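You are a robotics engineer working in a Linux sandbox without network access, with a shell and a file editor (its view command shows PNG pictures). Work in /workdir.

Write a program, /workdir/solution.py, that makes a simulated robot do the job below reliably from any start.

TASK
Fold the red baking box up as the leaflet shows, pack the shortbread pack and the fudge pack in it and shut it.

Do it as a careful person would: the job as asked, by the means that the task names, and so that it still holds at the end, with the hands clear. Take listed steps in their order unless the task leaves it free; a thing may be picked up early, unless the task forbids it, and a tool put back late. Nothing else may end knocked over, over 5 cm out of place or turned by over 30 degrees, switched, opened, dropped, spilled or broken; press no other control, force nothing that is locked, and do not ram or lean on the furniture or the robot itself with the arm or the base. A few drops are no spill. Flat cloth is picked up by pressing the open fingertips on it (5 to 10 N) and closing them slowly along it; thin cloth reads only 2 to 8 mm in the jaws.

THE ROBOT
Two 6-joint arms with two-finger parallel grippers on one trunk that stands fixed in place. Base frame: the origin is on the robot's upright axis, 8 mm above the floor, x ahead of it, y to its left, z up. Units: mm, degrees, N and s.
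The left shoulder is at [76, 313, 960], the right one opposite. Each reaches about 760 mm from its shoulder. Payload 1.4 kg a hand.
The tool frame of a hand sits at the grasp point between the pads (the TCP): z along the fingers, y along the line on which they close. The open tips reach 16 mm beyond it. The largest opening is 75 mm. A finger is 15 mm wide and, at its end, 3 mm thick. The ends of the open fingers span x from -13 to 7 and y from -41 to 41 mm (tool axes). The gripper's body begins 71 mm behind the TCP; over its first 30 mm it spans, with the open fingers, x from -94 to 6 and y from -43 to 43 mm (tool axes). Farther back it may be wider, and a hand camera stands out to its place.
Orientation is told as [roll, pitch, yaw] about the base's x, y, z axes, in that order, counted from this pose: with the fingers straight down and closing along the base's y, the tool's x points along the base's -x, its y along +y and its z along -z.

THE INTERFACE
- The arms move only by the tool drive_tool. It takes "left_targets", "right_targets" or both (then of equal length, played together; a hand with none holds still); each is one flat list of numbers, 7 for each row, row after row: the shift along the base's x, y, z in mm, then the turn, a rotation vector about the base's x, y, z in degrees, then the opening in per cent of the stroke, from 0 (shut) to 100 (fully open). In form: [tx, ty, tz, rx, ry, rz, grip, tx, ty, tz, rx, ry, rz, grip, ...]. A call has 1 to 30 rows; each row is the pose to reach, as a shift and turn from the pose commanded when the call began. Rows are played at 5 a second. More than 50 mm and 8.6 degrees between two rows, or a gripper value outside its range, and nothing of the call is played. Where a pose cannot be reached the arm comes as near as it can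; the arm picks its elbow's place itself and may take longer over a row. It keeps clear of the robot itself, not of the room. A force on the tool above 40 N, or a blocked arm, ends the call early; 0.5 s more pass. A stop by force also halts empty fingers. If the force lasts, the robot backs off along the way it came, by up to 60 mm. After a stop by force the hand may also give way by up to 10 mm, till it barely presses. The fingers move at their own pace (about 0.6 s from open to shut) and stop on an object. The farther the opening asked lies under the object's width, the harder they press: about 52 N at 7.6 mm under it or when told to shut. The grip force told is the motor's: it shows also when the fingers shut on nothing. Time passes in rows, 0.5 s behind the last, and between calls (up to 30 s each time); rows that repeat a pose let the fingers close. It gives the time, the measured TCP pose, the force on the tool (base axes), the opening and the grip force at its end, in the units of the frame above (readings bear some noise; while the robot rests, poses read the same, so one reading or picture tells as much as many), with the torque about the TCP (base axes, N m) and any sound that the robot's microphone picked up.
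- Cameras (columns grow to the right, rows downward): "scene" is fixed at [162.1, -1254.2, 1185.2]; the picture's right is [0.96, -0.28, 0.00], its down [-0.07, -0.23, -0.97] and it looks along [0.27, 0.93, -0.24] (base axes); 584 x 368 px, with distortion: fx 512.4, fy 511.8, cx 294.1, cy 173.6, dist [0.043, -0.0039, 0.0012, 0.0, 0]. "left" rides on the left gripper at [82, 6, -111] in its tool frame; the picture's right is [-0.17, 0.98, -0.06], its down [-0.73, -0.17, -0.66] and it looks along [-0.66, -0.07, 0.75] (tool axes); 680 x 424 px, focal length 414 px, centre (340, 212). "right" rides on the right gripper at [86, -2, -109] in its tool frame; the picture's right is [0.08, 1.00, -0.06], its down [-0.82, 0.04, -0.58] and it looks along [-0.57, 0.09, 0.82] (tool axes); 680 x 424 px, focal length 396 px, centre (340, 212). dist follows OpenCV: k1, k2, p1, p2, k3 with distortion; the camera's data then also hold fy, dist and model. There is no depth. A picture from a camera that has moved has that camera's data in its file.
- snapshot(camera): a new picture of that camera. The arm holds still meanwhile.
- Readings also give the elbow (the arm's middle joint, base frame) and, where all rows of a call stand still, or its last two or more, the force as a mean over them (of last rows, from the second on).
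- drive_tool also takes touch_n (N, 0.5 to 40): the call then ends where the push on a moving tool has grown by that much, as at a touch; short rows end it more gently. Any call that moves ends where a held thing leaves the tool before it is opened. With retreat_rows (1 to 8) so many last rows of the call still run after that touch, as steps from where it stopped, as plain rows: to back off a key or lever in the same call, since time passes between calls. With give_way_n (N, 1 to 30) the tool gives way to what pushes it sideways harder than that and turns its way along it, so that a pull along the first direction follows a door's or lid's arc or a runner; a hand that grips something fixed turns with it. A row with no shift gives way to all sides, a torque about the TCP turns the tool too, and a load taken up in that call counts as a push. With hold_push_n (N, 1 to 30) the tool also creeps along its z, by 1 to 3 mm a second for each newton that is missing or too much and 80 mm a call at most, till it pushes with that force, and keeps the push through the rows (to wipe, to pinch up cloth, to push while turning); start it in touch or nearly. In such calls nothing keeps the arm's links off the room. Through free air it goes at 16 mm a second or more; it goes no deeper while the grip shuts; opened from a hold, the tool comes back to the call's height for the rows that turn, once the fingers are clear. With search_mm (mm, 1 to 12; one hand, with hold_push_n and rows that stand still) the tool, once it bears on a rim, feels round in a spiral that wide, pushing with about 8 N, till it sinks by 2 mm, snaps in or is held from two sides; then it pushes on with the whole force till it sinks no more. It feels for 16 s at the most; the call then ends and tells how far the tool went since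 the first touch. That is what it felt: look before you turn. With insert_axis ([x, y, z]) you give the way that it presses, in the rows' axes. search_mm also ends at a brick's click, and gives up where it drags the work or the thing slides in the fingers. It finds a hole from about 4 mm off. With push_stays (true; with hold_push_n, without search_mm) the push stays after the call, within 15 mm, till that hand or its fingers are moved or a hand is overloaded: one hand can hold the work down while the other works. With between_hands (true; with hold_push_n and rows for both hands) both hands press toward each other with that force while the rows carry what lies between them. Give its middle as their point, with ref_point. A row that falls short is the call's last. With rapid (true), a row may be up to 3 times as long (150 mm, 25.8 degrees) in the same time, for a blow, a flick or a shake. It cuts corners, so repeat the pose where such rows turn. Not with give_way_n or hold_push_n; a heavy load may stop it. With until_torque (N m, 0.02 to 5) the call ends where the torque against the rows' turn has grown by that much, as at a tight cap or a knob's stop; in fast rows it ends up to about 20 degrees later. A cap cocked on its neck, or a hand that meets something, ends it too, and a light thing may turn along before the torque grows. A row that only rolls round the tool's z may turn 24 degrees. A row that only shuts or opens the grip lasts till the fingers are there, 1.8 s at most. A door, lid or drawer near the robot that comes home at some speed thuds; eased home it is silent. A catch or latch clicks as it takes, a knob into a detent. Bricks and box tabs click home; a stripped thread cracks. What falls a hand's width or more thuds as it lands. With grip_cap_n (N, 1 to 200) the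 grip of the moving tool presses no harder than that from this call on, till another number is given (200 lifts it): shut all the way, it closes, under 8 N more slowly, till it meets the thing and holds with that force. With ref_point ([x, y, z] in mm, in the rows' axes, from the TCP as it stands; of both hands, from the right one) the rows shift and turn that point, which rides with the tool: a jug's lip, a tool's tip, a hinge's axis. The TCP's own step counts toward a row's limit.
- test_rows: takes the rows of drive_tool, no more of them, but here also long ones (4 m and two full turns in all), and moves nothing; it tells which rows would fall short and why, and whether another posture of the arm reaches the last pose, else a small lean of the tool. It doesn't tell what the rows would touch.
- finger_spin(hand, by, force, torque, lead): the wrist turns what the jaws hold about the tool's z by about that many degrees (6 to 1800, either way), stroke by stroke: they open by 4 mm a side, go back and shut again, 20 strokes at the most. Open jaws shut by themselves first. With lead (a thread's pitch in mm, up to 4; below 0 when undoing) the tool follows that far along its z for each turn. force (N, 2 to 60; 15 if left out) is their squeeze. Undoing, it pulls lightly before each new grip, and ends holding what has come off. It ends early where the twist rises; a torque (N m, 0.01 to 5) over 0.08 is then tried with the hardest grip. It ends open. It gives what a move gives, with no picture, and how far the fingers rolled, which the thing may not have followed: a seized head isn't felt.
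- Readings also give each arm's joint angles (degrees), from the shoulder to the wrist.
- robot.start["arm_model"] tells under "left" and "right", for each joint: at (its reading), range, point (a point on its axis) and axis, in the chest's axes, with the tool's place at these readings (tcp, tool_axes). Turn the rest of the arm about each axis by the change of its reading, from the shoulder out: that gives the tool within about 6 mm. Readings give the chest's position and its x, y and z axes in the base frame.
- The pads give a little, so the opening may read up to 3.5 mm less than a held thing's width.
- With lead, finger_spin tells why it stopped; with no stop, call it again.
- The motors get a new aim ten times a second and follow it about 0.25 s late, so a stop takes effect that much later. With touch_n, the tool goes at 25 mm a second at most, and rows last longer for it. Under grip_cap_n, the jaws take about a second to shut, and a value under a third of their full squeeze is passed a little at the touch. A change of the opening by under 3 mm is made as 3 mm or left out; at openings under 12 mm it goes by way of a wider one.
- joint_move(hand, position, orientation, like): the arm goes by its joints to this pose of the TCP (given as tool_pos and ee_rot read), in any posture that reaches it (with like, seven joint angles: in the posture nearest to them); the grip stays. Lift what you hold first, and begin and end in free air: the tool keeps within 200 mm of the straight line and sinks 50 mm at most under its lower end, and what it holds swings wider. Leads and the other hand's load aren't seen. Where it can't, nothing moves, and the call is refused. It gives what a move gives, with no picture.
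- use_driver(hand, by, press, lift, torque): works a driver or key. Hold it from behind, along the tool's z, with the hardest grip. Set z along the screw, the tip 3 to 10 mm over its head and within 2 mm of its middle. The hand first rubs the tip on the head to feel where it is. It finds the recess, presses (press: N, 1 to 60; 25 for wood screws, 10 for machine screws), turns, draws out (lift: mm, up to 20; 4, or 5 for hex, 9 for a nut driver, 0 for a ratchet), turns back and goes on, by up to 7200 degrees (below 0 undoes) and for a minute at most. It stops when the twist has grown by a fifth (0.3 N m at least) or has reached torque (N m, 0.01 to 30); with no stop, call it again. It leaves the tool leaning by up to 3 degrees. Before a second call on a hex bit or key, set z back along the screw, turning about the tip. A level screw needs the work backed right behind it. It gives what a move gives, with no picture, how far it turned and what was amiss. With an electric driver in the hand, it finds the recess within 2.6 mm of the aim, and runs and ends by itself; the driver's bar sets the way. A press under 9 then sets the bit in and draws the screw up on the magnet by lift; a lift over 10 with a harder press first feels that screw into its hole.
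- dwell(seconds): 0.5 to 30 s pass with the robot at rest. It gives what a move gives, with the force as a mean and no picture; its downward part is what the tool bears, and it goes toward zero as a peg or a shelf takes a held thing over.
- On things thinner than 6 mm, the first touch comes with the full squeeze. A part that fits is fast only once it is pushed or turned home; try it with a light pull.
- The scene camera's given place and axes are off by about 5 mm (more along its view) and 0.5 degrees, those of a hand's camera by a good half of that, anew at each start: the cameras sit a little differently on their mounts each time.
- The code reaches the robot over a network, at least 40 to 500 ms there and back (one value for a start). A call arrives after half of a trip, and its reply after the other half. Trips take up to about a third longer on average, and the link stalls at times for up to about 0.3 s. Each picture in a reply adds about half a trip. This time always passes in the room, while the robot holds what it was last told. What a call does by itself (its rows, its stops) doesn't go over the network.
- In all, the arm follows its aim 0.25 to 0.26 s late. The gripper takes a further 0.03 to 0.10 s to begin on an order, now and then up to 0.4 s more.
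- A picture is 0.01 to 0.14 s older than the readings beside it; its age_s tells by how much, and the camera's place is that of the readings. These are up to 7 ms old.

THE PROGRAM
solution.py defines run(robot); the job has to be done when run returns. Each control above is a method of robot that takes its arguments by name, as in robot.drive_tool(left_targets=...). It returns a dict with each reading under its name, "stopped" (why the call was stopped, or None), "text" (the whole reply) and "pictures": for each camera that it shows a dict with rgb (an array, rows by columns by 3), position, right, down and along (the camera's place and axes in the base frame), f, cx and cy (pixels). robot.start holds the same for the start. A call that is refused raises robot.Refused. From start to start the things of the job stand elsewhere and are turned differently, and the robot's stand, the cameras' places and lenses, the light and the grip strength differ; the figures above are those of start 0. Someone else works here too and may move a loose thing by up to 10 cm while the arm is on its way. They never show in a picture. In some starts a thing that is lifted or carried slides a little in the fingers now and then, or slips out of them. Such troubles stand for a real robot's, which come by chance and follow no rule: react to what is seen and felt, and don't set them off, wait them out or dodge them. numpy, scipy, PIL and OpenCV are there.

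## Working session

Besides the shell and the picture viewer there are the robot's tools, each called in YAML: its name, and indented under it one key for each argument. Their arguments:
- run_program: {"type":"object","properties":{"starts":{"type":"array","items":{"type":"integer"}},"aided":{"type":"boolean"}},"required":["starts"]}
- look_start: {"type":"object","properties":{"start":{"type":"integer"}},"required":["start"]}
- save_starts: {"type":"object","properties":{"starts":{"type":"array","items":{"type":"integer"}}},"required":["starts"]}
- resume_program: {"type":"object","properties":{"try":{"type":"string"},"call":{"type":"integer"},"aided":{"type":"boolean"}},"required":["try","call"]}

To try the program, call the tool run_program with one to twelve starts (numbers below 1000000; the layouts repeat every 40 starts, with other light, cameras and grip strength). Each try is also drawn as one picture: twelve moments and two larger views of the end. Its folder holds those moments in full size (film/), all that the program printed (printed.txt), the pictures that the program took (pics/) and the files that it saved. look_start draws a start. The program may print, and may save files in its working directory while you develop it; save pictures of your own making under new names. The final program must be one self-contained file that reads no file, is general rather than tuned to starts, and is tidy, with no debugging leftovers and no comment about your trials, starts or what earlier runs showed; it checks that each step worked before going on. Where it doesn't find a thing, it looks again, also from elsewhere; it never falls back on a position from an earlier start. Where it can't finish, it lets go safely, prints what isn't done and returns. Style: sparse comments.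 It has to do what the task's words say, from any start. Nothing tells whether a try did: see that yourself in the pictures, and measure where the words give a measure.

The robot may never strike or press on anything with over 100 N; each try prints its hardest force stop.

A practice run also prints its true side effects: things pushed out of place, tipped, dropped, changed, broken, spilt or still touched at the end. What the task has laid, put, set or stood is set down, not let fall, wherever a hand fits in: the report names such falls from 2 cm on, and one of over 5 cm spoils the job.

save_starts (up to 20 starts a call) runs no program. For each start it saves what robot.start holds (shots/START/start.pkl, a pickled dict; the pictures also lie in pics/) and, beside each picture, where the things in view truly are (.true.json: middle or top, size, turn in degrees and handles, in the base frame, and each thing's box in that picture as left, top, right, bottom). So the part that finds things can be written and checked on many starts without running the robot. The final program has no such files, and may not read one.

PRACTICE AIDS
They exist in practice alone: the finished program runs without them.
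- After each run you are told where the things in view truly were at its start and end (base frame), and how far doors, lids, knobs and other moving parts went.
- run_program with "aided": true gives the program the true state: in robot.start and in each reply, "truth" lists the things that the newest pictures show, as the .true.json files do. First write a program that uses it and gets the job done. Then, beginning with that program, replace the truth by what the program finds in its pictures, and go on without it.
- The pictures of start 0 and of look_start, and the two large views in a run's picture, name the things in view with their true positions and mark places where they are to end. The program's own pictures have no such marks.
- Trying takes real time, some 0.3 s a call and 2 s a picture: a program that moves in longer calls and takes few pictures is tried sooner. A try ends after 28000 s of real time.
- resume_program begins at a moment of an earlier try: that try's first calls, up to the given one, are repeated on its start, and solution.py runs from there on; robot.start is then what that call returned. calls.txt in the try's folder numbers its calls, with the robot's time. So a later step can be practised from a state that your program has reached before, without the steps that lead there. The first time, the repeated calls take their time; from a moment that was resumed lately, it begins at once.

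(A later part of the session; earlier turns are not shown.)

```bash
cd /workdir && wc -l src/*.py dev/*.py dev/*.sh && cat src/a_math.py src/b_box.py src/c_camera.py
```

```text
   100 src/a_math.py
   135 src/b_box.py
   139 src/c_camera.py
   153 src/d_track.py
   178 src/e_arms.py
    30 src/f_room.py
   101 src/g_things.py
   144 src/h_work.py
   297 src/i_packs.py
   361 src/j_fold.py
    35 dev/ba.py
    31 dev/cal.py
    17 dev/cal2.py
    28 dev/cal3.py
    62 dev/dry.py
    62 dev/dry_old.py
    32 dev/e1.py
    38 dev/e2.py
    19 dev/e3.py
    26 dev/e4.py
    15 dev/e5.py
    30 dev/e6.py
    56 dev/e7.py
    15 dev/e8.py
    17 dev/e9.py
    31 dev/env.py
    98 dev/ex.py
    62 dev/fit0.py
   115 dev/hx.py
    74 dev/hx_old.py
    20 dev/kin.py
    24 dev/kp.py
   101 dev/lib.py
     9 dev/mont.py
    47 dev/pr.py
    22 dev/reach.py
    24 dev/summ.py
    18 dev/t.py
     6 dev/t0.py
     9 dev/t1.py
    20 dev/t2.py
    48 dev/tipfit.py
    23 dev/vis.py
     6 dev/x1.py
    23 dev/x2.py
    13 dev/x3.py
   173 dev/xp.py
     7 dev/mk.sh
     4 dev/o.sh
  3098 total
import cv2
import numpy as np
from scipy import ndimage
from scipy.optimize import least_squares
from scipy.spatial.transform import Rotation

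HANDS = ('left', 'right')
SIDE = {'left': 1, 'right': -1}
OTHER = {'left': 'right', 'right': 'left'}
X, Y, Z = np.eye(3)
DOWN = np.diag([-1., 1., -1.])


# ---------------------------------------------------------------- geometry

def unit(v):
    v = np.asarray(v, float)
    return v / np.maximum(np.linalg.norm(v, axis=-1, keepdims=True), 1e-9)


def rot(v):
    return Rotation.from_rotvec(np.asarray(v, float), degrees=True).as_matrix()


def rotvec(R):
    return Rotation.from_matrix(R).as_rotvec(degrees=True)


def sin(a):
    return np.sin(np.radians(a))


def cos(a):
    return np.cos(np.radians(a))


def atan2(y, x):
    return np.degrees(np.arctan2(y, x))


def wrap(a):
    return (a + 180) % 360 - 180


def spin(axis, a):
    i, j = (axis + 1) % 3, (axis + 2) % 3
    R = np.eye(3)
    R[i, i] = R[j, j] = cos(a)
    R[j, i] = sin(a)
    R[i, j] = -R[j, i]
    return R


def from_rpy(rpy):
    return Rotation.from_euler('xyz', rpy, degrees=True).as_matrix() @ DOWN


def to_rpy(R):
    return Rotation.from_matrix(R @ DOWN).as_euler('xyz', degrees=True)


# ---------------------------------------------------------------- arm kinematics

LOW = np.array([-148., -88, 16, -88, 2, -118])
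HIGH = np.array([148., 118, 175, 88, 178, 118])


def shoulder(hand):
    return np.array([60., 300 * SIDE[hand], 960])


def forward(hand, q):
    """Tool position and axes, then the axis and a point of every joint."""
    s = SIDE[hand]
    p, R, axes, points = shoulder(hand), np.eye(3), [], []
    for link, axis, angle in (((0, 0, 0), 2, -s * q[0]), ((20, 0, 0), 1, q[1]), ((0, 0, 264), 1, q[2] - 90),
                              ((245, 0, 60), 1, q[3] - 90), ((0, 0, -74), 0, s * (q[4] - 90)), ((0, 0, 0), 2, s * q[5])):
        p = p + R @ link
        axes.append(R[:, axis])
        points.append(p)
        R = R @ spin(axis, angle)
    R = R @ DOWN
    return p + R @ [44, 0, 166.3], R, np.array(axes) * [[-s], [1], [1], [1], [s], [s]], np.array(points)


def inverse(hand, p, R):
    """Joint angles for tool poses, and their margin to the limits (below 0: out of reach)."""
    s = SIDE[hand]
    t, x = R[..., 2], R[..., 0]
    w = p - 166.3 * t - 44 * x - shoulder(hand)
    az = atan2(w[..., 1], w[..., 0])
    (tu, tn), (xu, xn) = ((v[..., 0] * cos(az) + v[..., 1] * sin(az), v[..., 1] * cos(az) - v[..., 0] * sin(az)) for v in (t, x))
    pitch, lean = atan2(tu, t[..., 2]) % 360, atan2(tn, np.hypot(tu, t[..., 2]))
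    r, z = np.hypot(w[..., 0], w[..., 1]) - 74 * sin(pitch) - 20, w[..., 2] - 74 * cos(pitch)
    span = np.hypot(r, z)
    bend = np.degrees(np.arccos(np.clip((span ** 2 - 264 ** 2 - 252.24 ** 2) / (2 * 264 * 252.24), -1, 1)))
    q2, q3 = atan2(r, z) - atan2(252.24 * sin(bend), 264 + 252.24 * cos(bend)), bend + 13.76
    roll = atan2((xu * sin(pitch) + x[..., 2] * cos(pitch)) * sin(lean) - xn * cos(lean), xu * cos(pitch) - x[..., 2] * sin(pitch))
    q = np.stack([-s * az, q2, q3, pitch - q2 - q3, 90 + s * lean, s * roll], -1)
    return q, np.minimum(np.minimum(q - LOW, HIGH - q).min(-1), (516.2 - span) / 2)


# ---------------------------------------------------------------- the box

def both_halves(half):
    return half + [(-x, y) for x, y in half[::-1]]


def blank_panels():
    """name: parent, a point of the crease, the way out across it, outline. The lid lies toward +y."""
    panels = {
        'base': (None, None, None, both_halves([(86.5, -91.6), (86.5, 91.6)])),
        'front': ('base', (0, -91.6), (0, -1), both_halves([(87.8, -139.6), (87.8, -91.6)])),
        'rim': ('front', (0, -139.6), (0, -1), both_halves([(84, -146.5), (84, -139.6)])),
        'inner': ('rim', (0, -146.5), (0, -1), both_halves([(30, -190.8), (32, -193.8), (65, -193.8), (67, -190.8), (80.9, -190.8), (83.6, -146.5)])),
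        'back': ('base', (0, 91.6), (0, 1), both_halves([(86.4, 91.6), (86.4, 139.7)])),
        'lid': ('back', (0, 139.7), (0, 1), both_halves([(82, 139.7), (82, 312.5)])),
        'flap': ('lid', (0, 312.5), (0, 1), both_halves([(77.3, 312.5), (65.4, 352.2)]))}
    for s, side in ((-1, 'left'), (1, 'right')):
        for name, parent, point, out, outline in (
                ('side', 'base', (86.5, 0), (1, 0), [(86.5, -88.1), (134.2, -88.1), (134.2, 88.1), (86.5, 88.1)]),
                ('front ear', side + ' side', (111, -88.1), (0, -1), [(89.3, -146.6), (122.3, -146.6), (132.3, -126.8), (132.3, -88.1), (89.3, -88.1)]),
                ('back ear', side + ' side', (111, 88.1), (0, 1), [(89.3, 88.1), (132.3, 88.1), (132.3, 124.2), (122.2, 144.2), (89.3, 144.2)]),
                ('wing', 'lid', (82, 240), (1, 0), [(82, 146), (93, 149.4), (104.4, 160.3), (113.5, 174.3), (121.7, 190.5), (121.7, 290.5), (82, 306.1)])):
            panels[f'{side} {name}'] = (parent, (s * point[0], point[1]), (s * out[0], out[1]), [(s * x, y) for x, y in outline[::s]])
    return panels


PANELS = blank_panels()
CREASES = list(PANELS)[1:]
SLOTS = [[(s * x, y) for x, y in [(31, -86), (31, -81.4), (66.5, -81.4), (66.5, -86)][::s]] for s in (-1, 1)]
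HALF_CARD = 1.5


def label_blank():
    labels = np.full((2400, 1200), -1, np.int8)
    for value, outline in [(i, panel[3]) for i, panel in enumerate(PANELS.values())] + [(-1, slot) for slot in SLOTS]:
        cv2.fillPoly(labels, [np.round((np.array(outline) + [150, 220]) * 4).astype(np.int32)], value)
    return labels


LABELS = label_blank()


def panel_at(flat):
    return LABELS[np.clip((flat[..., 1] + 220) * 4 + .5, 0, 2399).astype(int), np.clip((flat[..., 0] + 150) * 4 + .5, 0, 1199).astype(int)]


def edge_samples(outline, step=4.):
    points, normals = [], []
    corners = np.c_[outline, np.zeros(len(outline))]
    for a, b in zip(corners, np.roll(corners, -1, 0)):
        length = np.linalg.norm(b - a)
        if length > 8:
            for s in np.linspace(3, length - 3, int(length / step)):
                points.append(a + (b - a) * s / length)
                normals.append(np.cross(b - a, Z) / length)
    return np.reshape(points, (-1, 3)), np.reshape(normals, (-1, 3))


def blank_edges():
    parts = [(i, *edge_samples(panel[3])) for i, panel in enumerate(PANELS.values())] + [(0, *edge_samples(slot)) for slot in SLOTS]
    return np.concatenate([[i] * len(p) for i, p, _ in parts]), np.vstack([p for _, p, _ in parts]), np.vstack([n for _, _, n in parts])


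EDGE_PANEL, EDGE_POINT, EDGE_NORMAL = blank_edges()
EDGE_CUT = panel_at(EDGE_POINT + .7 * EDGE_NORMAL) < 0


def hangs_on(name, crease):
    return name is not None and (name == crease or hangs_on(PANELS[name][0], crease))


HANGS = np.array([[hangs_on(name, crease) for crease in CREASES] for name in PANELS])


class Box:
    """The box at a pose (origin in the middle of the base's card) with given crease angles."""

    def __init__(self, origin, R, angles):
        self.origin, self.R, self.angle = np.array(origin, float), R, dict(angles)
        self.frames = {'base': (R, self.origin)}
        for name in CREASES:
            parent, point, out, _ = PANELS[name]
            point = np.array([*point, 0.])
            fold = spin(1, -out[0] * self.angle[name]) if out[0] else spin(0, out[1] * self.angle[name])
            Rp, op = self.frames[parent]
            self.frames[name] = (Rp @ fold, op + Rp @ (point - fold @ point))

    @property
    def yaw(self):
        return atan2(self.R[1, 0], self.R[0, 0])

    def folded(self, angles):
        return Box(self.origin, self.R, {**self.angle, **angles})

    def placed(self, x, y, yaw):
        return Box([x, y, self.origin[2]], spin(2, yaw), self.angle)

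    def at(self, x, y, z=0., panel='base'):
        R, o = self.frames[panel]
        return o + R @ [x, y, z]

    def crease(self, name):
        """Its middle, the way out across it in the parent's plane, and its axis."""
        parent, point, out, _ = PANELS[name]
        R = self.frames[parent][0]
        return self.at(*point, panel=parent), R @ [*out, 0], R @ [out[1], -out[0], 0]

    def first_hit(self, eye, points):
        """How far along each ray from eye to points (1: at the point) the first card face lies."""
        nearest = np.full(len(points), np.inf)
        for i, (R, o) in enumerate(self.frames.values()):
            e, d = (eye - o) @ R, (points - eye) @ R
            t = (np.sign(e[2]) * HALF_CARD - e[2]) / np.where(abs(d[:, 2]) < 1e-6, 1e-6, d[:, 2])
            hit = (t > 0) & (panel_at(e + d * t[:, None]) == i)
            nearest = np.where(hit, np.minimum(nearest, t), nearest)
        return nearest

    def edges(self, eye):
        """Samples along the rims of the faces turned to the eye: points, outward normals, face normals."""
        R, o = (np.array(v)[EDGE_PANEL] for v in zip(*self.frames.values()))
        points = np.einsum('nij,nj->ni', R, EDGE_POINT) + o
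        face = R[:, :, 2] * np.sign(((eye - points) * R[:, :, 2]).sum(1))[:, None]
        return points + HALF_CARD * face, np.einsum('nij,nj->ni', R, EDGE_NORMAL), face

    def shadow(self, eye, half, step):
        """What the box covers of its level as seen from eye, on a grid about its origin."""
        n = round(half / step)
        cover = np.zeros((2 * n + 1, 2 * n + 1), np.uint8)
        for (R, o), panel in zip(self.frames.values(), PANELS.values()):
            rays = np.array(panel[3]) @ R[:, :2].T + o - eye
            spots = eye - self.origin + rays * (self.origin[2] - eye[2]) / np.minimum(rays[:, 2:], -20)
            cv2.fillPoly(cover, [np.round((spots[:, 1::-1] / step + n) * 8).astype(np.int32)], 1, shift=3)
        return cover


# ---------------------------------------------------------------- cameras

class Camera:
    def __init__(self, pic, eye=None, axes=None):
        self.pic = pic
        self.eye = np.array(pic['position'], float) if eye is None else eye
        self.axes = np.column_stack([pic['right'], pic['down'], pic['along']]) if axes is None else axes
        self.focal = np.array([pic['f'], pic.get('fy') or pic['f']])
        self.centre = np.array([pic['cx'], pic['cy']])
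        self.size = np.array(pic['rgb'].shape[1::-1])

    def corrected(self, error, pivot):
        R = rot(error[:3])
        return Camera(self.pic, R @ (self.eye - pivot) + pivot + error[3:], R @ self.axes)

    def distort(self, xy):
        if self.pic.get('dist') is None:
            return xy
        k1, k2, p1, p2, k3 = self.pic['dist']
        x, y = xy[..., 0], xy[..., 1]
        r = np.minimum(x * x + y * y, 1.2)
        return np.stack([x * k + 2 * p1 * x * y + p2 * (r + 2 * x * x), y * k + p1 * (r + 2 * y * y) + 2 * p2 * x * y], -1)

    def depth(self, points):
        return (points - self.eye) @ self.axes[:, 2]

    def project(self, points):
        d = (points - self.eye) @ self.axes
        return self.distort(d[..., :2] / np.maximum(d[..., 2:], 1.)) * self.focal + self.centre

    def sees(self, points, border=4):
        uv = self.project(points)
        return (self.depth(points) > 40) & (uv > border).all(-1) & (uv < self.size - 1 - border).all(-1)

    def normals(self, points, along, outward):
        """Pixels of points on lines, and the lines' normals in the picture."""
        uv = self.project(points)
        n = unit((self.project(points + along) - uv)[:, ::-1] * [1, -1])
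        return uv, n * np.where(((self.project(points + outward) - uv) * n).sum(1) < 0, -1, 1)[:, None]

    def top_view(self, image, grid):
        """The image's values at a grid of points, and where it shows them at a useful angle."""
        uv = self.project(grid).astype(np.float32)
        return cv2.remap(image, uv, None, cv2.INTER_LINEAR), self.sees(grid) & (unit(self.eye - grid)[..., 2] > .2)


def level_grid(middle, half, step):
    x, y = (np.arange(-round(h / step), round(h / step) + 1) * step for h in np.broadcast_to(half, 2))
    return np.stack(np.broadcast_arrays(x[:, None], y, 0.), -1) + middle


def correlate(image, template):
    return cv2.matchTemplate(np.float32(image), np.float32(template), cv2.TM_CCORR)


def sample(image, uv, order=1):
    return ndimage.map_coordinates(image, [uv[..., 1], uv[..., 0]], order=order, mode='nearest')


def peaks(response, weight=1.):
    """For each row the place of its best peak, between samples, and its height."""
    k = (response * weight)[:, 1:-1].argmax(1) + 1
    a, b, c = (response[np.arange(len(k)), k + d] for d in (-1, 0, 1))
    return k + np.clip(.5 * (a - c) / np.minimum(a - 2 * b + c, -1e-9), -1, 1), b


FINGER_END = np.array([[-19.1, 0, 0], [-4.8, 0, 16], [6.1, 0, 15.7], [6.1, 2.7, 15.7], [6.1, 7.6, -12]])


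def mount_error(pic, p, R, width):
    """Shift (tool axes) of a hand camera from its given place, told by where it sees the fingertips."""
    cam = Camera(pic)
    red = cv2.GaussianBlur(pic['rgb'][..., 0].astype(np.float32), (0, 0), .8)
    gy, gx = np.gradient(np.sqrt(red))
    shifts = np.mgrid[-35:36, -35:36].reshape(2, -1, 1).transpose(1, 2, 0)
    found = []
    for s in (1, -1):
        corners = (FINGER_END + [0, width / 2, 0]) * [1, s, 1] @ R.T + p
        marks = [(a + (b - a) * f, unit(b - a)) for a, b, n, inset in zip(corners, corners[1:], (10, 10, 4, 20), (.15, .15, .35, .15))
                 for f in np.linspace(inset, 1 - inset, n)]
        points, along = map(np.array, zip(*marks))
        uv = cam.project(points)
        n = unit((cam.project(points + along) - uv)[:, ::-1] * [s, -s])
        contrast = sample(gx, uv + shifts, 0) * n[:, 0] + sample(gy, uv + shifts, 0) * n[:, 1]
        uv = uv + shifts[np.tanh(2 * contrast).sum(1).argmax()]
        profile = sample(red, uv[:, None] + n[:, None] * np.arange(-3, 3.1, .5)[:, None], 3)
        found.append((points, uv + n * (peaks(np.gradient(profile, axis=1))[0] / 2 - 3)[:, None], n))
    points, seen, n = map(np.vstack, zip(*found))
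    fit = least_squares(lambda d: np.r_[2 * ((cam.project(points - R @ d) - seen) * n).sum(1), d / 3], np.zeros(3), loss='soft_l1')
    return fit.x, np.percentile(abs(fit.fun), 75) / 2


class View:
    """A picture prepared for finding the red card."""

    def __init__(self, name, cam, q=None, load=0.):
        self.name, self.cam, self.q, self.load = name, cam, q, load
        rgb = cv2.GaussianBlur(cam.pic['rgb'].astype(np.float32), (0, 0), .7)
        self.light = np.log(rgb + 8)
        self.tone = self.light[..., 0] - self.light[..., 1]
        self.red = rgb[..., 0] - 1.35 * rgb[..., 1]
        grey = (self.tone < .3) & (self.light[..., 1] - self.light[..., 2] < .3) & (self.tone > -.15) & (rgb.max(2) < 135)
        self.dark = cv2.morphologyEx(grey.astype(np.uint8), cv2.MORPH_OPEN, np.ones((9, 9), np.uint8))
        self.hidden = cv2.dilate(self.dark, np.ones((13, 13), np.uint8))
        wood = np.median(np.r_[self.tone[(self.hidden == 0) & (self.tone < .6)], .3])
        self.card = np.clip((self.tone - np.clip(wood + .26, .45, .65)) / .1, -1, 1) * (self.hidden == 0)

    def open_edges(self, cam, box):
        """The edge samples, their places and normals in the picture, and which of them can be seen."""
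        points, out, face = box.edges(cam.eye)
        uv, n = cam.normals(points, np.cross(face, out), out)
        ok = cam.sees(points) & (box.first_hit(cam.eye, points - out) > .995) & (sample(self.hidden, uv, 0) == 0)
        return points, face, uv, n, ok

    def rims(self, cam, box):
        """The samples at which a red face should border on something that is not red."""
        points, face, uv, n, ok = self.open_edges(cam, box)
        pixel = cam.depth(points)[:, None] / cam.focal[0]
        beside = points + n @ cam.axes[:, :2].T * pixel * 3
        cut_width = ((cam.project(points - 2 * HALF_CARD * face) - uv) * n).sum(1)
        ok &= (unit(cam.eye - points) * face).sum(1) > .12
        ok &= np.isinf(box.first_hit(cam.eye, beside)) | (EDGE_CUT & (cut_width > 1.5) & (panel_at(EDGE_POINT + 4 * EDGE_NORMAL) < 0))
        return np.flatnonzero(ok), points[ok], uv[ok], n[ok]

    def search(self, uv, n, reach):
        steps = np.arange(-reach - 1, reach + 1.1, .5)
        profile = sample(self.red, uv[:, None] + n[:, None] * steps[:, None])
        fall = -ndimage.gaussian_filter1d(profile, 1.2 if reach < 8 else 3, axis=1, order=1, mode='nearest')
        k, height = peaks(fall, np.exp(-.5 * (steps / reach) ** 2))
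        return steps[0] + k / 2, height > 2

    def steps(self, uv, n):
        """From -0.5 where the picture is even across these lines to 0.5 where it has a clear step."""
        across = uv[:, None] + n[:, None] * np.arange(-2., 2.1)[:, None]
        profiles = np.stack([sample(self.light[..., c], across) for c in (0, 1)])
        return np.tanh(abs(profiles[..., 2:] - profiles[..., :-2]).max((0, 2)) / .1) - .5
```

```bash
cd /workdir && cat src/d_track.py src/e_arms.py
```

```text
# ---------------------------------------------------------------- what is where

TIP = np.array([.6, 0, 16])
PLACE, TILT, YAW = np.arange(3), np.arange(3, 5), 5
ANGLE = {name: 6 + i for i, name in enumerate(CREASES)}
ERRORS = {'scene': np.arange(20, 26), 'left': np.arange(26, 53), 'right': np.arange(53, 80)}
# Of an arm: joint offsets, bending per N m, turn and shift of its foot, turn of its camera, the local rest.
ARM_MEAN = np.r_[np.zeros(6), .03, .03, .05, .55, .85, .5, 0, -.8, 0, np.zeros(12)]
ARM_SPREAD = np.r_[.8, 1, .8, 3.5, 2, 2.5, .01, .03, .04, .3, .4, .3, .3, .4, .3, 12, 5, 3, .35, .35, .35, .15, .15, .15, .8, .8, .8]


def weight_torques(hand, q):
    _, R, axes, at = forward(hand, q)
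    masses = ((1, 1.3, (at[1] + at[2]) / 2), (2, .9, (at[2] + at[3]) / 2), (3, .45, at[4] + axes[4] * 50 * SIDE[hand]),
              (4, .35, at[4] + R[:, 2] * 10), (5, .75, at[4] + R[:, 2] * 75))
    return np.array([sum(np.cross(c - at[j], -.00981 * m * Z) @ axes[j] for link, m, c in masses if link >= j) for j in range(6)])


def twist(axes, points, pivot):
    """Turn and shift at the pivot for a degree about each axis."""
    return np.vstack([axes.T, np.radians(np.cross(axes, pivot - points)).T])


class Tracker:
    """A Kalman filter over the box's pose, its creases and the errors of the arms and cameras."""

    def __init__(self):
        self.x = np.r_[np.zeros(26), ARM_MEAN, ARM_MEAN]
        self.P = np.diag(np.r_[20, 20, 12, .1, .1, 4, np.full(14, .3), .5, .5, .5, 6, 6, 6, ARM_SPREAD, ARM_SPREAD] ** 2)
        self.posture = {}

    @property
    def box(self):
        return Box(self.x[PLACE], rot([*self.x[TILT], 0]) @ spin(2, self.x[YAW]), {name: self.x[i] for name, i in ANGLE.items()})

    def doubt(self, index):
        return np.sqrt(self.P[index, index])

    def expect(self, name, angle, spread):
        i = ANGLE[name]
        self.P[i] = self.P[:, i] = 0
        self.x[i], self.P[i, i] = angle, spread ** 2

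    def unsettle(self, shift, turn, creases=0.):
        for i, spread in ((0, shift), (1, shift), (YAW, turn), *((i, creases * (abs(self.x[i]) > 5) + .1) for i in ANGLE.values())):
            self.P[i, i] += spread ** 2

    def true_pose(self, hand, q, load=0.):
        """Where the point between the fingertips truly is at these readings, and how that depends on the arm's errors."""
        e, foot = self.x[ERRORS[hand]], shoulder(hand)
        torque = weight_torques(hand, q) + load
        p, R, axes, points = forward(hand, q + e[:6] + e[6:12] * torque)
        tip = p + R @ TIP
        joints = twist(axes, points, tip)
        slope = np.hstack([joints, joints * torque, twist(np.eye(3), foot, tip), np.eye(6)[:, 3:], twist(R.T, tip, tip), np.eye(6)])
        return rot(e[12:15]) @ (tip - foot) + foot + e[15:18] + e[24:], rot(e[12:15] + e[21:24]) @ R, slope

    def joints_for(self, hand, tip, R):
        """The readings at which the unloaded hand truly has this pose, and their margin."""
        e, foot = self.x[ERRORS[hand]], shoulder(hand)
        R = rot(-e[12:15] - e[21:24]) @ R
        q, margin = inverse(hand, rot(-e[12:15]) @ (tip - foot - e[15:18] - e[24:]) + foot - R @ TIP, R)
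        read = q - e[:6]
        read = read - e[6:12] * weight_torques(hand, read)
        return read, min(np.minimum(read - LOW, HIGH - read).min(), margin if q[2] < LOW[2] else np.inf)

    def camera(self, view):
        if view.name == 'scene':
            error = self.x[ERRORS['scene']]
            return view.cam.corrected(error, view.cam.eye), view.cam.eye, np.eye(6)
        p, R, _, _ = forward(view.name, view.q)
        tip, true_R, slope = self.true_pose(view.name, view.q, view.load)
        turn = rotvec(true_R @ rot(self.x[ERRORS[view.name]][18:21]) @ R.T)
        return view.cam.corrected(np.r_[turn, tip - p - R @ TIP], p + R @ TIP), tip, slope

    def moved(self, hand, q):
        """The local part of an arm's error fades as the arm leaves the posture in which it was seen."""
        keep = np.exp(-np.linalg.norm(q - self.posture.get(hand, q)) / 40)
        local = ERRORS[hand][21:]
        self.x[local] *= keep
        self.P[local] *= keep
        self.P[:, local] *= keep
        self.P[local, local] += (1.02 - keep ** 2) * ARM_SPREAD[21:] ** 2
        self.posture[hand] = q

    def edge_equations(self, view, reach, guess=None):
        """How the edges in the view move with the state, and how far off they are found, or lie on a guessed box."""
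        box = self.box
        cam, pivot, slope = self.camera(view)
        index, points, uv, n = view.rims(cam, guess or box)
        pull = np.stack([((cam.project(points + e) - uv) * n).sum(1) * 10 for e in .1 * np.eye(3)], 1)
        A = np.zeros((len(index), len(self.x)))
        A[:, :6] = np.hstack([pull, np.radians(np.cross(points - (guess or box).origin, pull))])
        A[:, ERRORS[view.name]] = -np.hstack([np.radians(np.cross(points - pivot, pull)), pull]) @ slope
        if guess:
            return A, A[:, :6] @ [*(guess.origin - box.origin), 0, 0, wrap(guess.yaw - box.yaw)], np.ones(len(index), bool)
        for k, name in enumerate(CREASES):
            middle, _, axis = box.crease(name)
            A[:, ANGLE[name]] = HANGS[EDGE_PANEL[index], k] * np.radians(np.cross(points - middle, pull) @ axis)
        return (A, *view.search(uv, n, reach))

    def fit(self, view, guess=None):
        """Fits the box's edges to a picture; gives how many were found, how many were expected, and the surprise."""
        prior, trust = self.x.copy(), np.linalg.inv(self.P)
        for reach in (20, 28, 20) * bool(guess) + (14, 10, 7, 5, 4, 3, 3):
            A, miss, found = self.edge_equations(view, reach / (2 if view.name == 'scene' and reach > 6 else 1), guess)
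            scale = max(.6, reach / 5)
            weight = found / (1 + (not guess) * (miss / scale) ** 2) / (2.5 * scale) ** 2
            information = trust + A.T @ (A * weight[:, None])
            self.x, guess = self.x + np.linalg.solve(information, A.T @ (weight * miss) + trust @ (prior - self.x)), None
        self.P = np.linalg.inv(information)
        return (found & (abs(miss) < 1.5)).sum(), len(miss), (self.x - prior) @ trust @ (self.x - prior)

    def match(self, views, reach, turns, inertia=0.):
        """The box at the place within reach, and the turn, at which it covers the most red and the least else."""
        box, step, half = self.box, 4., 420
        shifts = level_grid(0, reach, step)
        score = -inertia * np.hypot(np.linalg.norm(shifts, axis=2), 3 * turns[:, None, None])
        for view in views:
            cam = self.camera(view)[0]
            red = np.prod(cam.top_view(view.card, level_grid(box.origin, half + reach, step)), 0)
            score += [correlate(red, box.placed(*box.origin[:2], box.yaw + turn).shadow(cam.eye, half, step)) for turn in turns]
        k, i, j = np.unravel_index(score.argmax(), score.shape)
        return box.placed(*(box.origin + shifts[i, j])[:2], box.yaw + turns[k])

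    def follow(self, view):
        """Takes in a picture, in which the box may have moved; gives the count of its edges found, 0 if it does not fit."""
        x, P = self.x, self.P
        guess = self.match([view], 128, np.arange(-24, 25, 3), .5)
        best = (0, 0, x, P)
        for start, slack in ((None, 0), (guess, 0), (guess, 1)):
            self.x, self.P = x.copy(), P.copy()
            self.unsettle(40 * slack, 8 * slack)
            found, expected, surprise = self.fit(view, start)
            merit = found - .3 * (expected - found) - surprise / 2 - 15 * slack
            if found > max(20, .5 * expected) and merit > best[0]:
                best = (merit, found, self.x, self.P)
        _, found, self.x, self.P = best
        return found

    def gauge(self, view, name, angles):
        """The one of these angles of a crease at which its panels fit the picture best."""
        box, cam = self.box, self.camera(view)[0]
        own = HANGS[EDGE_PANEL, CREASES.index(name)] & EDGE_CUT
        red = np.prod(cam.top_view(view.card, level_grid(box.origin, 420, 3.)), 0)
        scores = []
        for angle in angles:
            trial = box.folded({name: angle})
            _, _, uv, n, ok = view.open_edges(cam, trial)
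            scores.append(view.steps(uv[ok & own], n[ok & own]).sum() + (red * trial.shadow(cam.eye, 420, 3.)).sum() / 25)
        return angles[np.argmax(scores)]


# ---------------------------------------------------------------- moving the arms

STIFFNESS = np.radians([75., 80, 80, 10, 10, 10])
FRICTION = np.array([.25, .75, .55, .45, .35, .4])
STROKE = 75.


class Unfinished(Exception):
    pass


class Blocked(Unfinished):
    pass


class Aim:
    """A true hand pose, given by a fingertip (finger +1 or -1) or the point between them, and the force it exerts there."""

    def __init__(self, point, R, width, finger=0, force=(0, 0, 0), tighter=0.):
        self.point, self.R, self.width, self.finger, self.tighter = np.array(point, float), R, width, finger, tighter
        self.force = np.array(force, float)
        self.tip = self.point - R[:, 1] * finger * width / 2

    def but(self, shift=(0, 0, 0), **changes):
        return Aim(**{'point': self.point + shift, 'R': self.R, 'width': self.width, 'finger': self.finger,
                      'force': self.force, 'tighter': self.tighter, **changes})

    def toward(self, other, f):
        def mix(a, b):
            return a + (b - a) * f
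        return Aim(mix(self.point, other.point), rot(f * rotvec(other.R @ self.R.T)) @ self.R,
                   mix(self.width, other.width), mix(self.finger, other.finger), mix(self.force, other.force), mix(self.tighter, other.tighter))


class Arm:
    def __init__(self, hand, tracker, readings):
        self.hand, self.tracker = hand, tracker
        self.read(readings)
        self.order, self.grip = self.q.copy(), self.width
        self.lead, self.extra = np.zeros(6), np.zeros(6)
        self.aim = None

    def read(self, readings):
        self.p, self.R = np.array(readings[self.hand + '_tool_pos'], float), from_rpy(readings[self.hand + '_ee_rot'])
        self.q = inverse(self.hand, self.p, self.R)[0]
        self.width, self.squeeze = readings[self.hand + '_width'], readings[self.hand + '_grasp_force']

    @property
    def load(self):
        """The torques that the surroundings put on the joints, told by how far these give."""
        return STIFFNESS * (self.q + self.lead - self.order)

    def now(self, finger=0):
        tip, R, _ = self.tracker.true_pose(self.hand, self.q, self.load)
        return Aim(tip + R[:, 1] * finger * self.width / 2, R, self.width, finger)

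    def levers(self, q, aim):
        p, R, axes, points = forward(self.hand, q)
        return np.cross(axes, p + R @ TIP + aim.point - aim.tip - points) / 1000

    def force(self, finger=0):
        """The force that the fingertip exerts."""
        doubt = STIFFNESS * FRICTION
        return np.linalg.lstsq(self.levers(self.q, self.now(finger)) / doubt[:, None], -self.load / doubt, rcond=None)[0]

    def give(self, q, aim):
        bending = self.tracker.x[ERRORS[self.hand]][6:12]
        return self.levers(q, aim) @ aim.force * (1 / STIFFNESS + bending)

    def orders(self, aims):
        """Joint orders that make up for the joints' softness and friction along these aims."""
        q, rows = self.tracker.joints_for(self.hand, self.now().tip, self.now().R)[0], []
        for aim in aims:
            before, q = q, self.tracker.joints_for(self.hand, aim.tip, aim.R)[0]
            self.lead = np.clip(self.lead + 15 * (q - before), -FRICTION, FRICTION)
            rows.append((q + self.give(q, aim) + self.lead + self.extra, aim.width - aim.tighter))
        self.aim = aims[-1]
        return rows


class Rig:
    """The robot, moved and seen in true coordinates."""

    def __init__(self, robot):
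        self.robot, self.tracker = robot, Tracker()
        self.arms = {hand: Arm(hand, self.tracker, robot.start) for hand in HANDS}
        self.mount = dict.fromkeys(HANDS, np.zeros(3))
        self.clicks = 0

    def view(self, name, pic=None):
        cam = Camera(pic or self.robot.snapshot(camera=name)['pictures'][name])
        if name == 'scene':
            return View(name, cam)
        arm = self.arms[name]
        cam.eye = cam.eye + arm.R @ self.mount[name]
        self.tracker.moved(name, arm.q)
        return View(name, cam, arm.q, arm.load)

    def play(self, orders, **options):
        """Plays rows of (joint order, opening) for one hand or both; False if the robot cut them short."""
        rows = {hand: [(self.arms[hand].order, self.arms[hand].grip)] for hand in orders}
        for step in zip(*orders.values()):
            step = [(np.clip(q, LOW + .5, HIGH - .5), width) for q, width in step]
            poses = [(forward(hand, rows[hand][-1][0]), forward(hand, q)) for hand, (q, _) in zip(orders, step)]
            n = int(max(max(np.linalg.norm(b[0] - a[0]) / 46, np.linalg.norm(rotvec(b[1] @ a[1].T)) / 7.6) for a, b in poses)) + 1
            for hand, (q, width) in zip(orders, step):
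                before = rows[hand][-1][0]
                rows[hand] += [(before + (q - before) * (k + 1) / n, width) for k in range(n)]
        done, count = 1, len(rows[hand])
        while done < count:
            begin = {hand: forward(hand, self.arms[hand].order) for hand in orders}
            targets, turned, first = {hand + '_targets': [] for hand in orders}, 0, done
            while done < min(count, first + 30) and turned < 80:
                for hand, (p0, R0, _, _) in begin.items():
                    arm = self.arms[hand]
                    arm.order, arm.grip = rows[hand][done]
                    p, R, _, _ = forward(hand, arm.order)
                    turn = rotvec(R @ R0.T)
                    turned = max(turned, np.linalg.norm(turn))
                    targets[hand + '_targets'] += map(float, (*(p - p0), *turn, np.clip(100 * arm.grip / STROKE, 0, 100)))
                done += 1
            reply = self.heard(self.robot.drive_tool(**targets, **options))
            if reply['stopped'] or any('out of reach' in key for key in reply):
                for hand in orders:
                    self.arms[hand].order, self.arms[hand].aim = self.arms[hand].q.copy(), None
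                    self.arms[hand].extra = np.zeros(6)
                if reply['stopped'] and 'left the tool' not in reply['stopped']:
                    raise Blocked(reply['stopped'])
                return False
        return True

    def heard(self, reply):
        for arm in self.arms.values():
            arm.read(reply)
        self.clicks += str(reply.get('heard')).count('click')
        return reply

    def move(self, hand, *aims, step=12., **options):
        """Straight lines through the aims, step mm a row."""
        arm = self.arms[hand]
        path = [arm.aim or arm.now().but(width=arm.grip)]
        for aim in aims:
            last = path[-1]
            n = int(max(np.linalg.norm(aim.tip - last.tip) / step, np.linalg.norm(rotvec(aim.R @ last.R.T)) / min(7.5, step),
                        np.linalg.norm(aim.force - last.force) / 6)) + 1
            path += [last.toward(aim, (k + 1) / n) for k in range(n)]
        return self.play({hand: arm.orders(path[1:])}, **options)

    def settle(self, hand, tolerance=1., tries=3, limit=4.):
        """Corrects the order till the hand is at its aim, with at most limit newtons more."""
        arm = self.arms[hand]
        for _ in range(tries):
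            aim, now = arm.aim, arm.now(arm.aim.finger)
            if np.linalg.norm(now.point - aim.point) < tolerance:
                return True
            q, at = (self.tracker.joints_for(hand, pose.tip, pose.R)[0] for pose in (aim, now))
            lead = np.clip(arm.lead + 15 * (q - at), -FRICTION, FRICTION)
            bound = FRICTION + limit * np.linalg.norm(arm.levers(q, aim), axis=1) / STIFFNESS
            arm.extra = np.clip(arm.order + q - at + lead - arm.lead - (q + arm.give(q, aim) + lead), -bound, bound)
            if not self.play({hand: arm.orders([aim])}):
                return False
        return np.linalg.norm(arm.now(arm.aim.finger).point - arm.aim.point) < tolerance

    def travel(self, aims, step=32.):
        """Takes one hand or both straight through free air, turning the way that the joints allow."""
        starts = {hand: self.arms[hand].now() for hand in aims}
        joints = {hand: [self.tracker.joints_for(hand, pose.tip, pose.R)[0] for pose in (starts[hand], aim)] for hand, aim in aims.items()}
        n = 1 + int(max(max(np.linalg.norm(aims[hand].tip - starts[hand].tip), 4.5 * np.linalg.norm(b - a)) for hand, (a, b) in joints.items()) / step)
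        orders = {}
        for hand, (a, b) in joints.items():
            self.arms[hand].extra = np.zeros(6)
            start, aim = starts[hand], aims[hand]
            path = [aim.but(point=start.tip + f * (aim.tip - start.tip), finger=0, R=self.tracker.true_pose(hand, a + f * (b - a))[1])
                    for f in np.linspace(.6 / n, 1 - .3 / n, n)]
            orders[hand] = self.arms[hand].orders(path + [aim])
        return self.play(orders)
```

```bash
cd /workdir && cat src/f_room.py src/g_things.py src/h_work.py
```

```text
# ---------------------------------------------------------------- room for the hands

# Balls that fill a hand: place in tool axes from the fingertips, radius, and the finger that they ride on.
BALLS = np.array([(x, y, -91, 16, 0) for x in (-80, -56, -32, -8) for y in (-36, -12, 12, 36)]
                 + [(-44, 0, -121, 32, 0), (-44, 0, -156, 32, 0), (-44, 0, -191, 38, 0), (90, 0, -134, 18, 0), (40, 0, -131, 10, 0)]
                 + [(x, s * y, z, r, s) for s in (1, -1) for x, y, z, r in (
                     (0, 1, -5, 5), (-5, 3, -18, 8), (-5, 4, -36, 10), (-22, 4, -36, 10), (-6, 8, -62, 13), (-35, 8, -58, 13), (-65, 10, -72, 13))])
RADII = np.r_[BALLS[:, 3], [38] * 4]


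def hand_balls(hand, aim):
    q, _ = inverse(hand, aim.tip - aim.R @ TIP, aim.R)
    _, _, _, joints = forward(hand, q)
    forearm = np.linspace(joints[3], joints[2], 5)[:4]
    return np.vstack([(BALLS[:, :3] + np.outer(BALLS[:, 4], Y) * aim.width / 2) @ aim.R.T + aim.tip, forearm])


def gap_to_block(balls, middle, R, half):
    beyond = abs((balls - middle) @ R) - half
    return (np.linalg.norm(np.maximum(beyond, 0), axis=1) + np.minimum(beyond.max(1), 0) - RADII).min()


def gap_to_trunk(balls):
    return min(gap_to_block(balls, [0, 0, 880], np.eye(3), [145, 420, 40]), gap_to_block(balls, [0, 0, 700], np.eye(3), [70, 70, 900]))


def gap_between(balls, others):
    return (np.linalg.norm(balls[:, None] - others, axis=2) - RADII[:, None] - RADII).min()


# ---------------------------------------------------------------- finding the blank, the table's edge and the packs

PACKS = ('shortbread', 'fudge')
PACK_HALF = np.array([67.5, 26, 10])


def find_blank(tracker, views):
    """Sets the tracker on the flat blank; False if the views do not show it."""
    tracker.x[PLACE] = 440, 0, 742
    rough = tracker.match(views, 360, np.arange(0, 360, 5))
    x, P, best = tracker.x, tracker.P, (150, tracker.x, tracker.P)
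    for place, yaw in ((rough.origin, rough.yaw), (rough.at(0, 150), rough.yaw + 180)):
        tracker.x, tracker.P = x.copy(), P.copy()
        tracker.x[PLACE], tracker.x[YAW] = place, yaw
        found = sum(tracker.follow(view) for view in views)
        if found > best[0]:
            best = (found, tracker.x, tracker.P)
    _, tracker.x, tracker.P = best
    return tracker.x is not x


def pack_pattern(kind, yaw, step):
    """The redness of a pack's top and of the table round it, and where this pattern counts."""
    along, across, _ = np.moveaxis(abs(level_grid(0, 84, step) @ spin(2, yaw)), -1, 0)

    def within(length, width):
        return np.clip(np.minimum(length - along, width - across) / step + .5, 0, 1)
    top = within(*PACK_HALF[:2])
    pattern = .6 * top - .75 * within(55.5, 16.5) if kind == 'shortbread' else -.8 * top + .65 * within(52.5, 26)
    return pattern, within(*PACK_HALF[:2] + 6)


def match_pack(kind, view, cam, middle, reach, step, yaws):
    """The best fit of a pack's top within reach of middle, on its level: likeness, place and yaw."""
    grid = level_grid(middle, np.add(reach, 84), step)
    tone, shown = cam.top_view(view.tone, grid)
    shown = shown & (cam.top_view(view.dark, grid)[0] == 0)
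    tone, best, n = tone * shown, (0., middle, 0.), round(84 / step)
    for yaw in yaws:
        pattern, mask = pack_pattern(kind, yaw, step)
        count = np.maximum(correlate(shown, mask), 1)
        t, tt, p, pp, tp = (correlate(a, b * mask) / count for a, b in ((tone, 1), (tone ** 2, 1), (shown, pattern), (shown, pattern ** 2), (tone, pattern)))
        own = np.average((pattern - np.average(pattern, weights=mask)) ** 2, weights=mask)
        likeness = (tp - t * p) / np.sqrt((abs(tt - t * t) + .004) * np.maximum(pp - p * p, own)) * np.minimum(1, 1.6 * count / mask.sum())
        i, j = np.unravel_index(likeness.argmax(), likeness.shape)
        if likeness[i, j] > best[0]:
            best = (likeness[i, j], grid[i + n, j + n], yaw)
    return best


def find_pack(kind, view, cam, middle, reach):
    _, place, yaw = match_pack(kind, view, cam, middle, reach, 4., np.arange(0, 180, 7.5))
    likeness, place, yaw = match_pack(kind, view, cam, place, 7, 1., yaw + np.arange(-6, 6.1))
    tone, shown = cam.top_view(view.tone, place + level_grid(0, (60, 12), 6) @ spin(2, yaw).T)
    ends, label = tone[::20][shown[::20]], tone[3:-3][shown[3:-3]]
    if not len(ends) or not len(label):
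        return 0., place, yaw
    contrast = np.median(ends) - np.median(label)
    return likeness * (contrast > .15 if kind == 'shortbread' else contrast < -.1 and np.median(ends) < .1), place, yaw


class Table:
    """The table's near edge, and how much each of some views looks like its bare top."""

    def __init__(self, tracker, views):
        self.level, self.looks = tracker.box.origin[2] - HALF_CARD, []
        patch = level_grid([460, 0, self.level], (100, 420), 8)
        for view in views:
            cam = tracker.camera(view)[0]
            colour = np.dstack([view.tone / .07, (view.light[..., 1] - view.light[..., 2]) / .1, view.light[..., 1] / .25])
            wood, shown = cam.top_view(colour, patch)
            shown &= cam.top_view(view.card, patch)[0] < 0
            if shown.sum() > 100:
                self.looks.append((view, cam, colour, 1 / (1 + ((colour - np.median(wood[shown], 0)) ** 2).sum(2) / 3)))
        self.crossing, self.yaw = self.find_edge()
        self.origin, self.R = np.array([self.crossing, 0, self.level]), spin(2, self.yaw)

    def find_edge(self):
        """Where the edge crosses y = 0, and its yaw."""
        crossings, yaws, along = np.meshgrid(np.arange(130., 380, 2), np.arange(-18., 18.1, .75), np.arange(-480., 481, 20), indexing='ij')
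        points = np.stack([crossings - along * sin(yaws), along * cos(yaws), 0 * along + self.level], -1).reshape(-1, along.shape[2], 3)
        score = 0
        for view, cam, colour, like in self.looks:
            near = X * np.maximum(cam.depth(points)[..., None] / cam.focal[0] * 2, 4)
            (inner, shown), (outer, _) = (cam.top_view(colour, points + s * near) for s in (1, -1))
            inside, outside = (np.mean([cam.top_view(like, points + s * (near + d * X))[0] for d in (0, 15, 40)], 0) for s in (1, -1))
            shown &= cam.sees(points - near - 40 * X) & (cam.top_view(view.card, points - near)[0] <= 0)
            for height in (845, 920):
                shown &= (points + (cam.eye - points) * (height - self.level) / (cam.eye[2] - self.level))[..., 0] > 158
            score += (shown * np.tanh(np.linalg.norm(inner - outer, axis=2) / 1.5) * (inside - outside)).sum(1)
        return crossings[..., 0].flat[np.argmax(score)], yaws[..., 0].flat[np.argmax(score)]

    def place(self, points):
        """How far behind the edge, and how far along it."""
        return ((points - self.origin) @ self.R)[..., :2]

    def looks_bare(self, points):
        seen = [cam.top_view(like, points[None] * [1, 1, 0] + self.level * Z) for _, cam, _, like in self.looks]
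        return np.mean(np.max([like * shown for like, shown in seen], 0) > .5) > .8


# ---------------------------------------------------------------- moving and looking about the box

def tool(blade, lean=0.):
    """Hand axes with the fingers' broad side toward a level direction, and the wrist leaning away from it."""
    across = np.cross(Z, blade)
    return rot(-lean * across) @ np.column_stack([-blade, across, -Z])


class Plane:
    """An upright plane in the box's frame in which the jaws open. Called, it gives an aim for the leading (+1) or trailing finger."""

    def __init__(self, tracker, origin, ahead, blade, lean=0.):
        self.tracker, self.origin, self.axes = tracker, np.array([*origin[:2], 0.]), np.column_stack([ahead, Z, blade])
        self.R, self.hinge = tool(blade, lean), np.cross(ahead, Z)
        self.leading = np.sign(self.R[:, 1] @ ahead)

    def __call__(self, ahead, up, roll=0., width=0., finger=1, push=0., press=0., aside=0., nudge=0., tighter=0.):
        box = self.tracker.box
        return Aim(box.at(*(self.origin + self.axes @ [ahead, up, aside])), box.R @ rot(roll * self.hinge) @ self.R, width,
                   finger * self.leading, box.R @ self.axes @ [push, -press, nudge], tighter)

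    def place(self, point):
        box = self.tracker.box
        return ((point - box.origin) @ box.R - self.origin) @ self.axes

    def fingertip(self, arm, finger=1):
        return self.place(arm.now(finger * self.leading).point)


# Places of the left hand's fingertips from which to look round, and the way that it faces.
LOOKOUTS = ((380, 190, -90), (340, 400, -75), (420, 150, 0), (370, 480, 70), (480, 420, 10))


class Worker(Rig):
    def __init__(self, robot):
        super().__init__(robot)
        self.away, self.front_hand, self.lid_hand, self.last_view = X, 'right', 'left', None

    @property
    def level(self):
        return self.tracker.x[PLACE[2]] - HALF_CARD

    def angle(self, crease):
        return self.tracker.x[ANGLE[crease]]

    def plane(self, x, y, ahead, lean=0.):
        return Plane(self.tracker, x * self.away + y * Y, ahead, self.away, lean)

    def room(self, hand, aim):
        """Above 0 where the hand reaches this aim with ease and keeps off the trunk."""
        margin = self.tracker.joints_for(hand, aim.tip, aim.R)[1] - 5
        return min(margin, gap_to_trunk(hand_balls(hand, aim)) - 22) if margin > 0 else margin

    def withdraw(self, hand, height=80.):
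        """Lets up, and lifts the hand straight off."""
        arm = self.arms[hand]
        arm.extra = np.zeros(6)
        slack = (arm.aim or arm.now()).but(force=np.zeros(3))
        rise = self.level + height - slack.point[2]
        if rise > 12:
            self.move(hand, slack, slack.but(shift=10 * Z), slack.but(shift=rise * Z), step=25)

    def go(self, hand, aim):
        self.withdraw(hand)
        self.travel({hand: aim})

    def rest(self, *hands):
        for hand in hands:
            self.withdraw(hand, 100)
        aims = {hand: Aim([350, 420 * SIDE[hand], self.level + 200], DOWN, STROKE) for hand in hands}
        aims = {hand: aim for hand, aim in aims.items() if np.linalg.norm(aim.tip - self.arms[hand].now().tip) > 20}
        if aims:
            self.travel(aims)

    def look_round(self):
        """Gives the hands' views from one lookout after the other."""
        for x, y, facing in LOOKOUTS:
            for hand in HANDS:
                self.withdraw(hand, 130)
            self.travel({hand: Aim([x, y * s, self.level + 250], tool(spin(2, facing * s) @ X, 5), 0) for hand, s in SIDE.items()})
            yield [self.view(hand) for hand in HANDS]

    def look(self, hand, *creases):
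        """Takes a picture into the tracker and gauges these creases in it; False if it does not show the box."""
        tracker, view = self.tracker, self.view(hand)
        self.last_view = view
        tracker.unsettle(1.5, .7, 2)
        for crease in creases:
            tracker.expect(crease, self.angle(crease), 12)
        before = tracker.x.copy(), tracker.P.copy()
        found = tracker.follow(view)
        if creases:
            angles = [tracker.gauge(view, crease, np.arange(-24 * ('ear' in crease), 112, 3)) for crease in creases]
            tracker.x, tracker.P = before
            for crease, angle in zip(creases, angles):
                tracker.expect(crease, angle, 3)
            found = tracker.follow(view)
        return found > 0

    def approach(self, hand, aim, *creases):
        """Goes to an aim that is bound to the box and looks from there; seeks the box anew if it is gone."""
        for _ in range(3):
            before = self.tracker.box
            self.go(hand, aim)
            if not self.look(hand, *creases):
                self.seek_box(hand, *creases)
            elif np.linalg.norm(self.tracker.box.origin - before.origin) < 25:
                return
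            box = self.tracker.box
            aim = aim.but(point=box.at(*(aim.point - before.origin) @ before.R), R=box.R @ before.R.T @ aim.R)
        self.go(hand, aim)

    def seek_box(self, hand, *creases):
        self.withdraw(hand, 220)
        self.tracker.unsettle(15, 5, 8)
        if not any(self.look(name, *creases) for name in (hand, OTHER[hand], 'scene')):
            raise Unfinished('the box is lost from sight')

    def inspect(self, hand, y, *creases):
        """Gauges creases from above the box's middle line, facing the other hand."""
        facing = Y if hand == self.front_hand else -Y
        self.approach(hand, Plane(self.tracker, y * Y, X, facing)(0, 115, 0, 4, 0), *creases)

    def hold(self, hand, at, up=HALF_CARD, roll=0., width=0., press=24.):
        """Presses the box down at the plane's origin."""
        for _ in range(3):
            self.approach(hand, at(0, max(90, up + 45), roll, STROKE, 0))
            self.move(hand, at(0, max(70, up + 25), roll, width, 0), at(0, up + 10, roll, width, 0))
            self.move(hand, *(at(0, up, roll, width, 0, press=force) for force in (0, 3, press)), step=4)
            if abs(at.fingertip(self.arms[hand], 0) - [0, up, 0]).max() < 14:
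                return
        raise Unfinished('the box cannot be held down')

    def insist(self, attempt, tries, failure):
        """Repeats an attempt, which is told its number, till it reports success."""
        for k in range(tries):
            try:
                if attempt(k):
                    return
            except Blocked:
                self.tracker.unsettle(8, 3, 10)
        raise Unfinished(failure)
```

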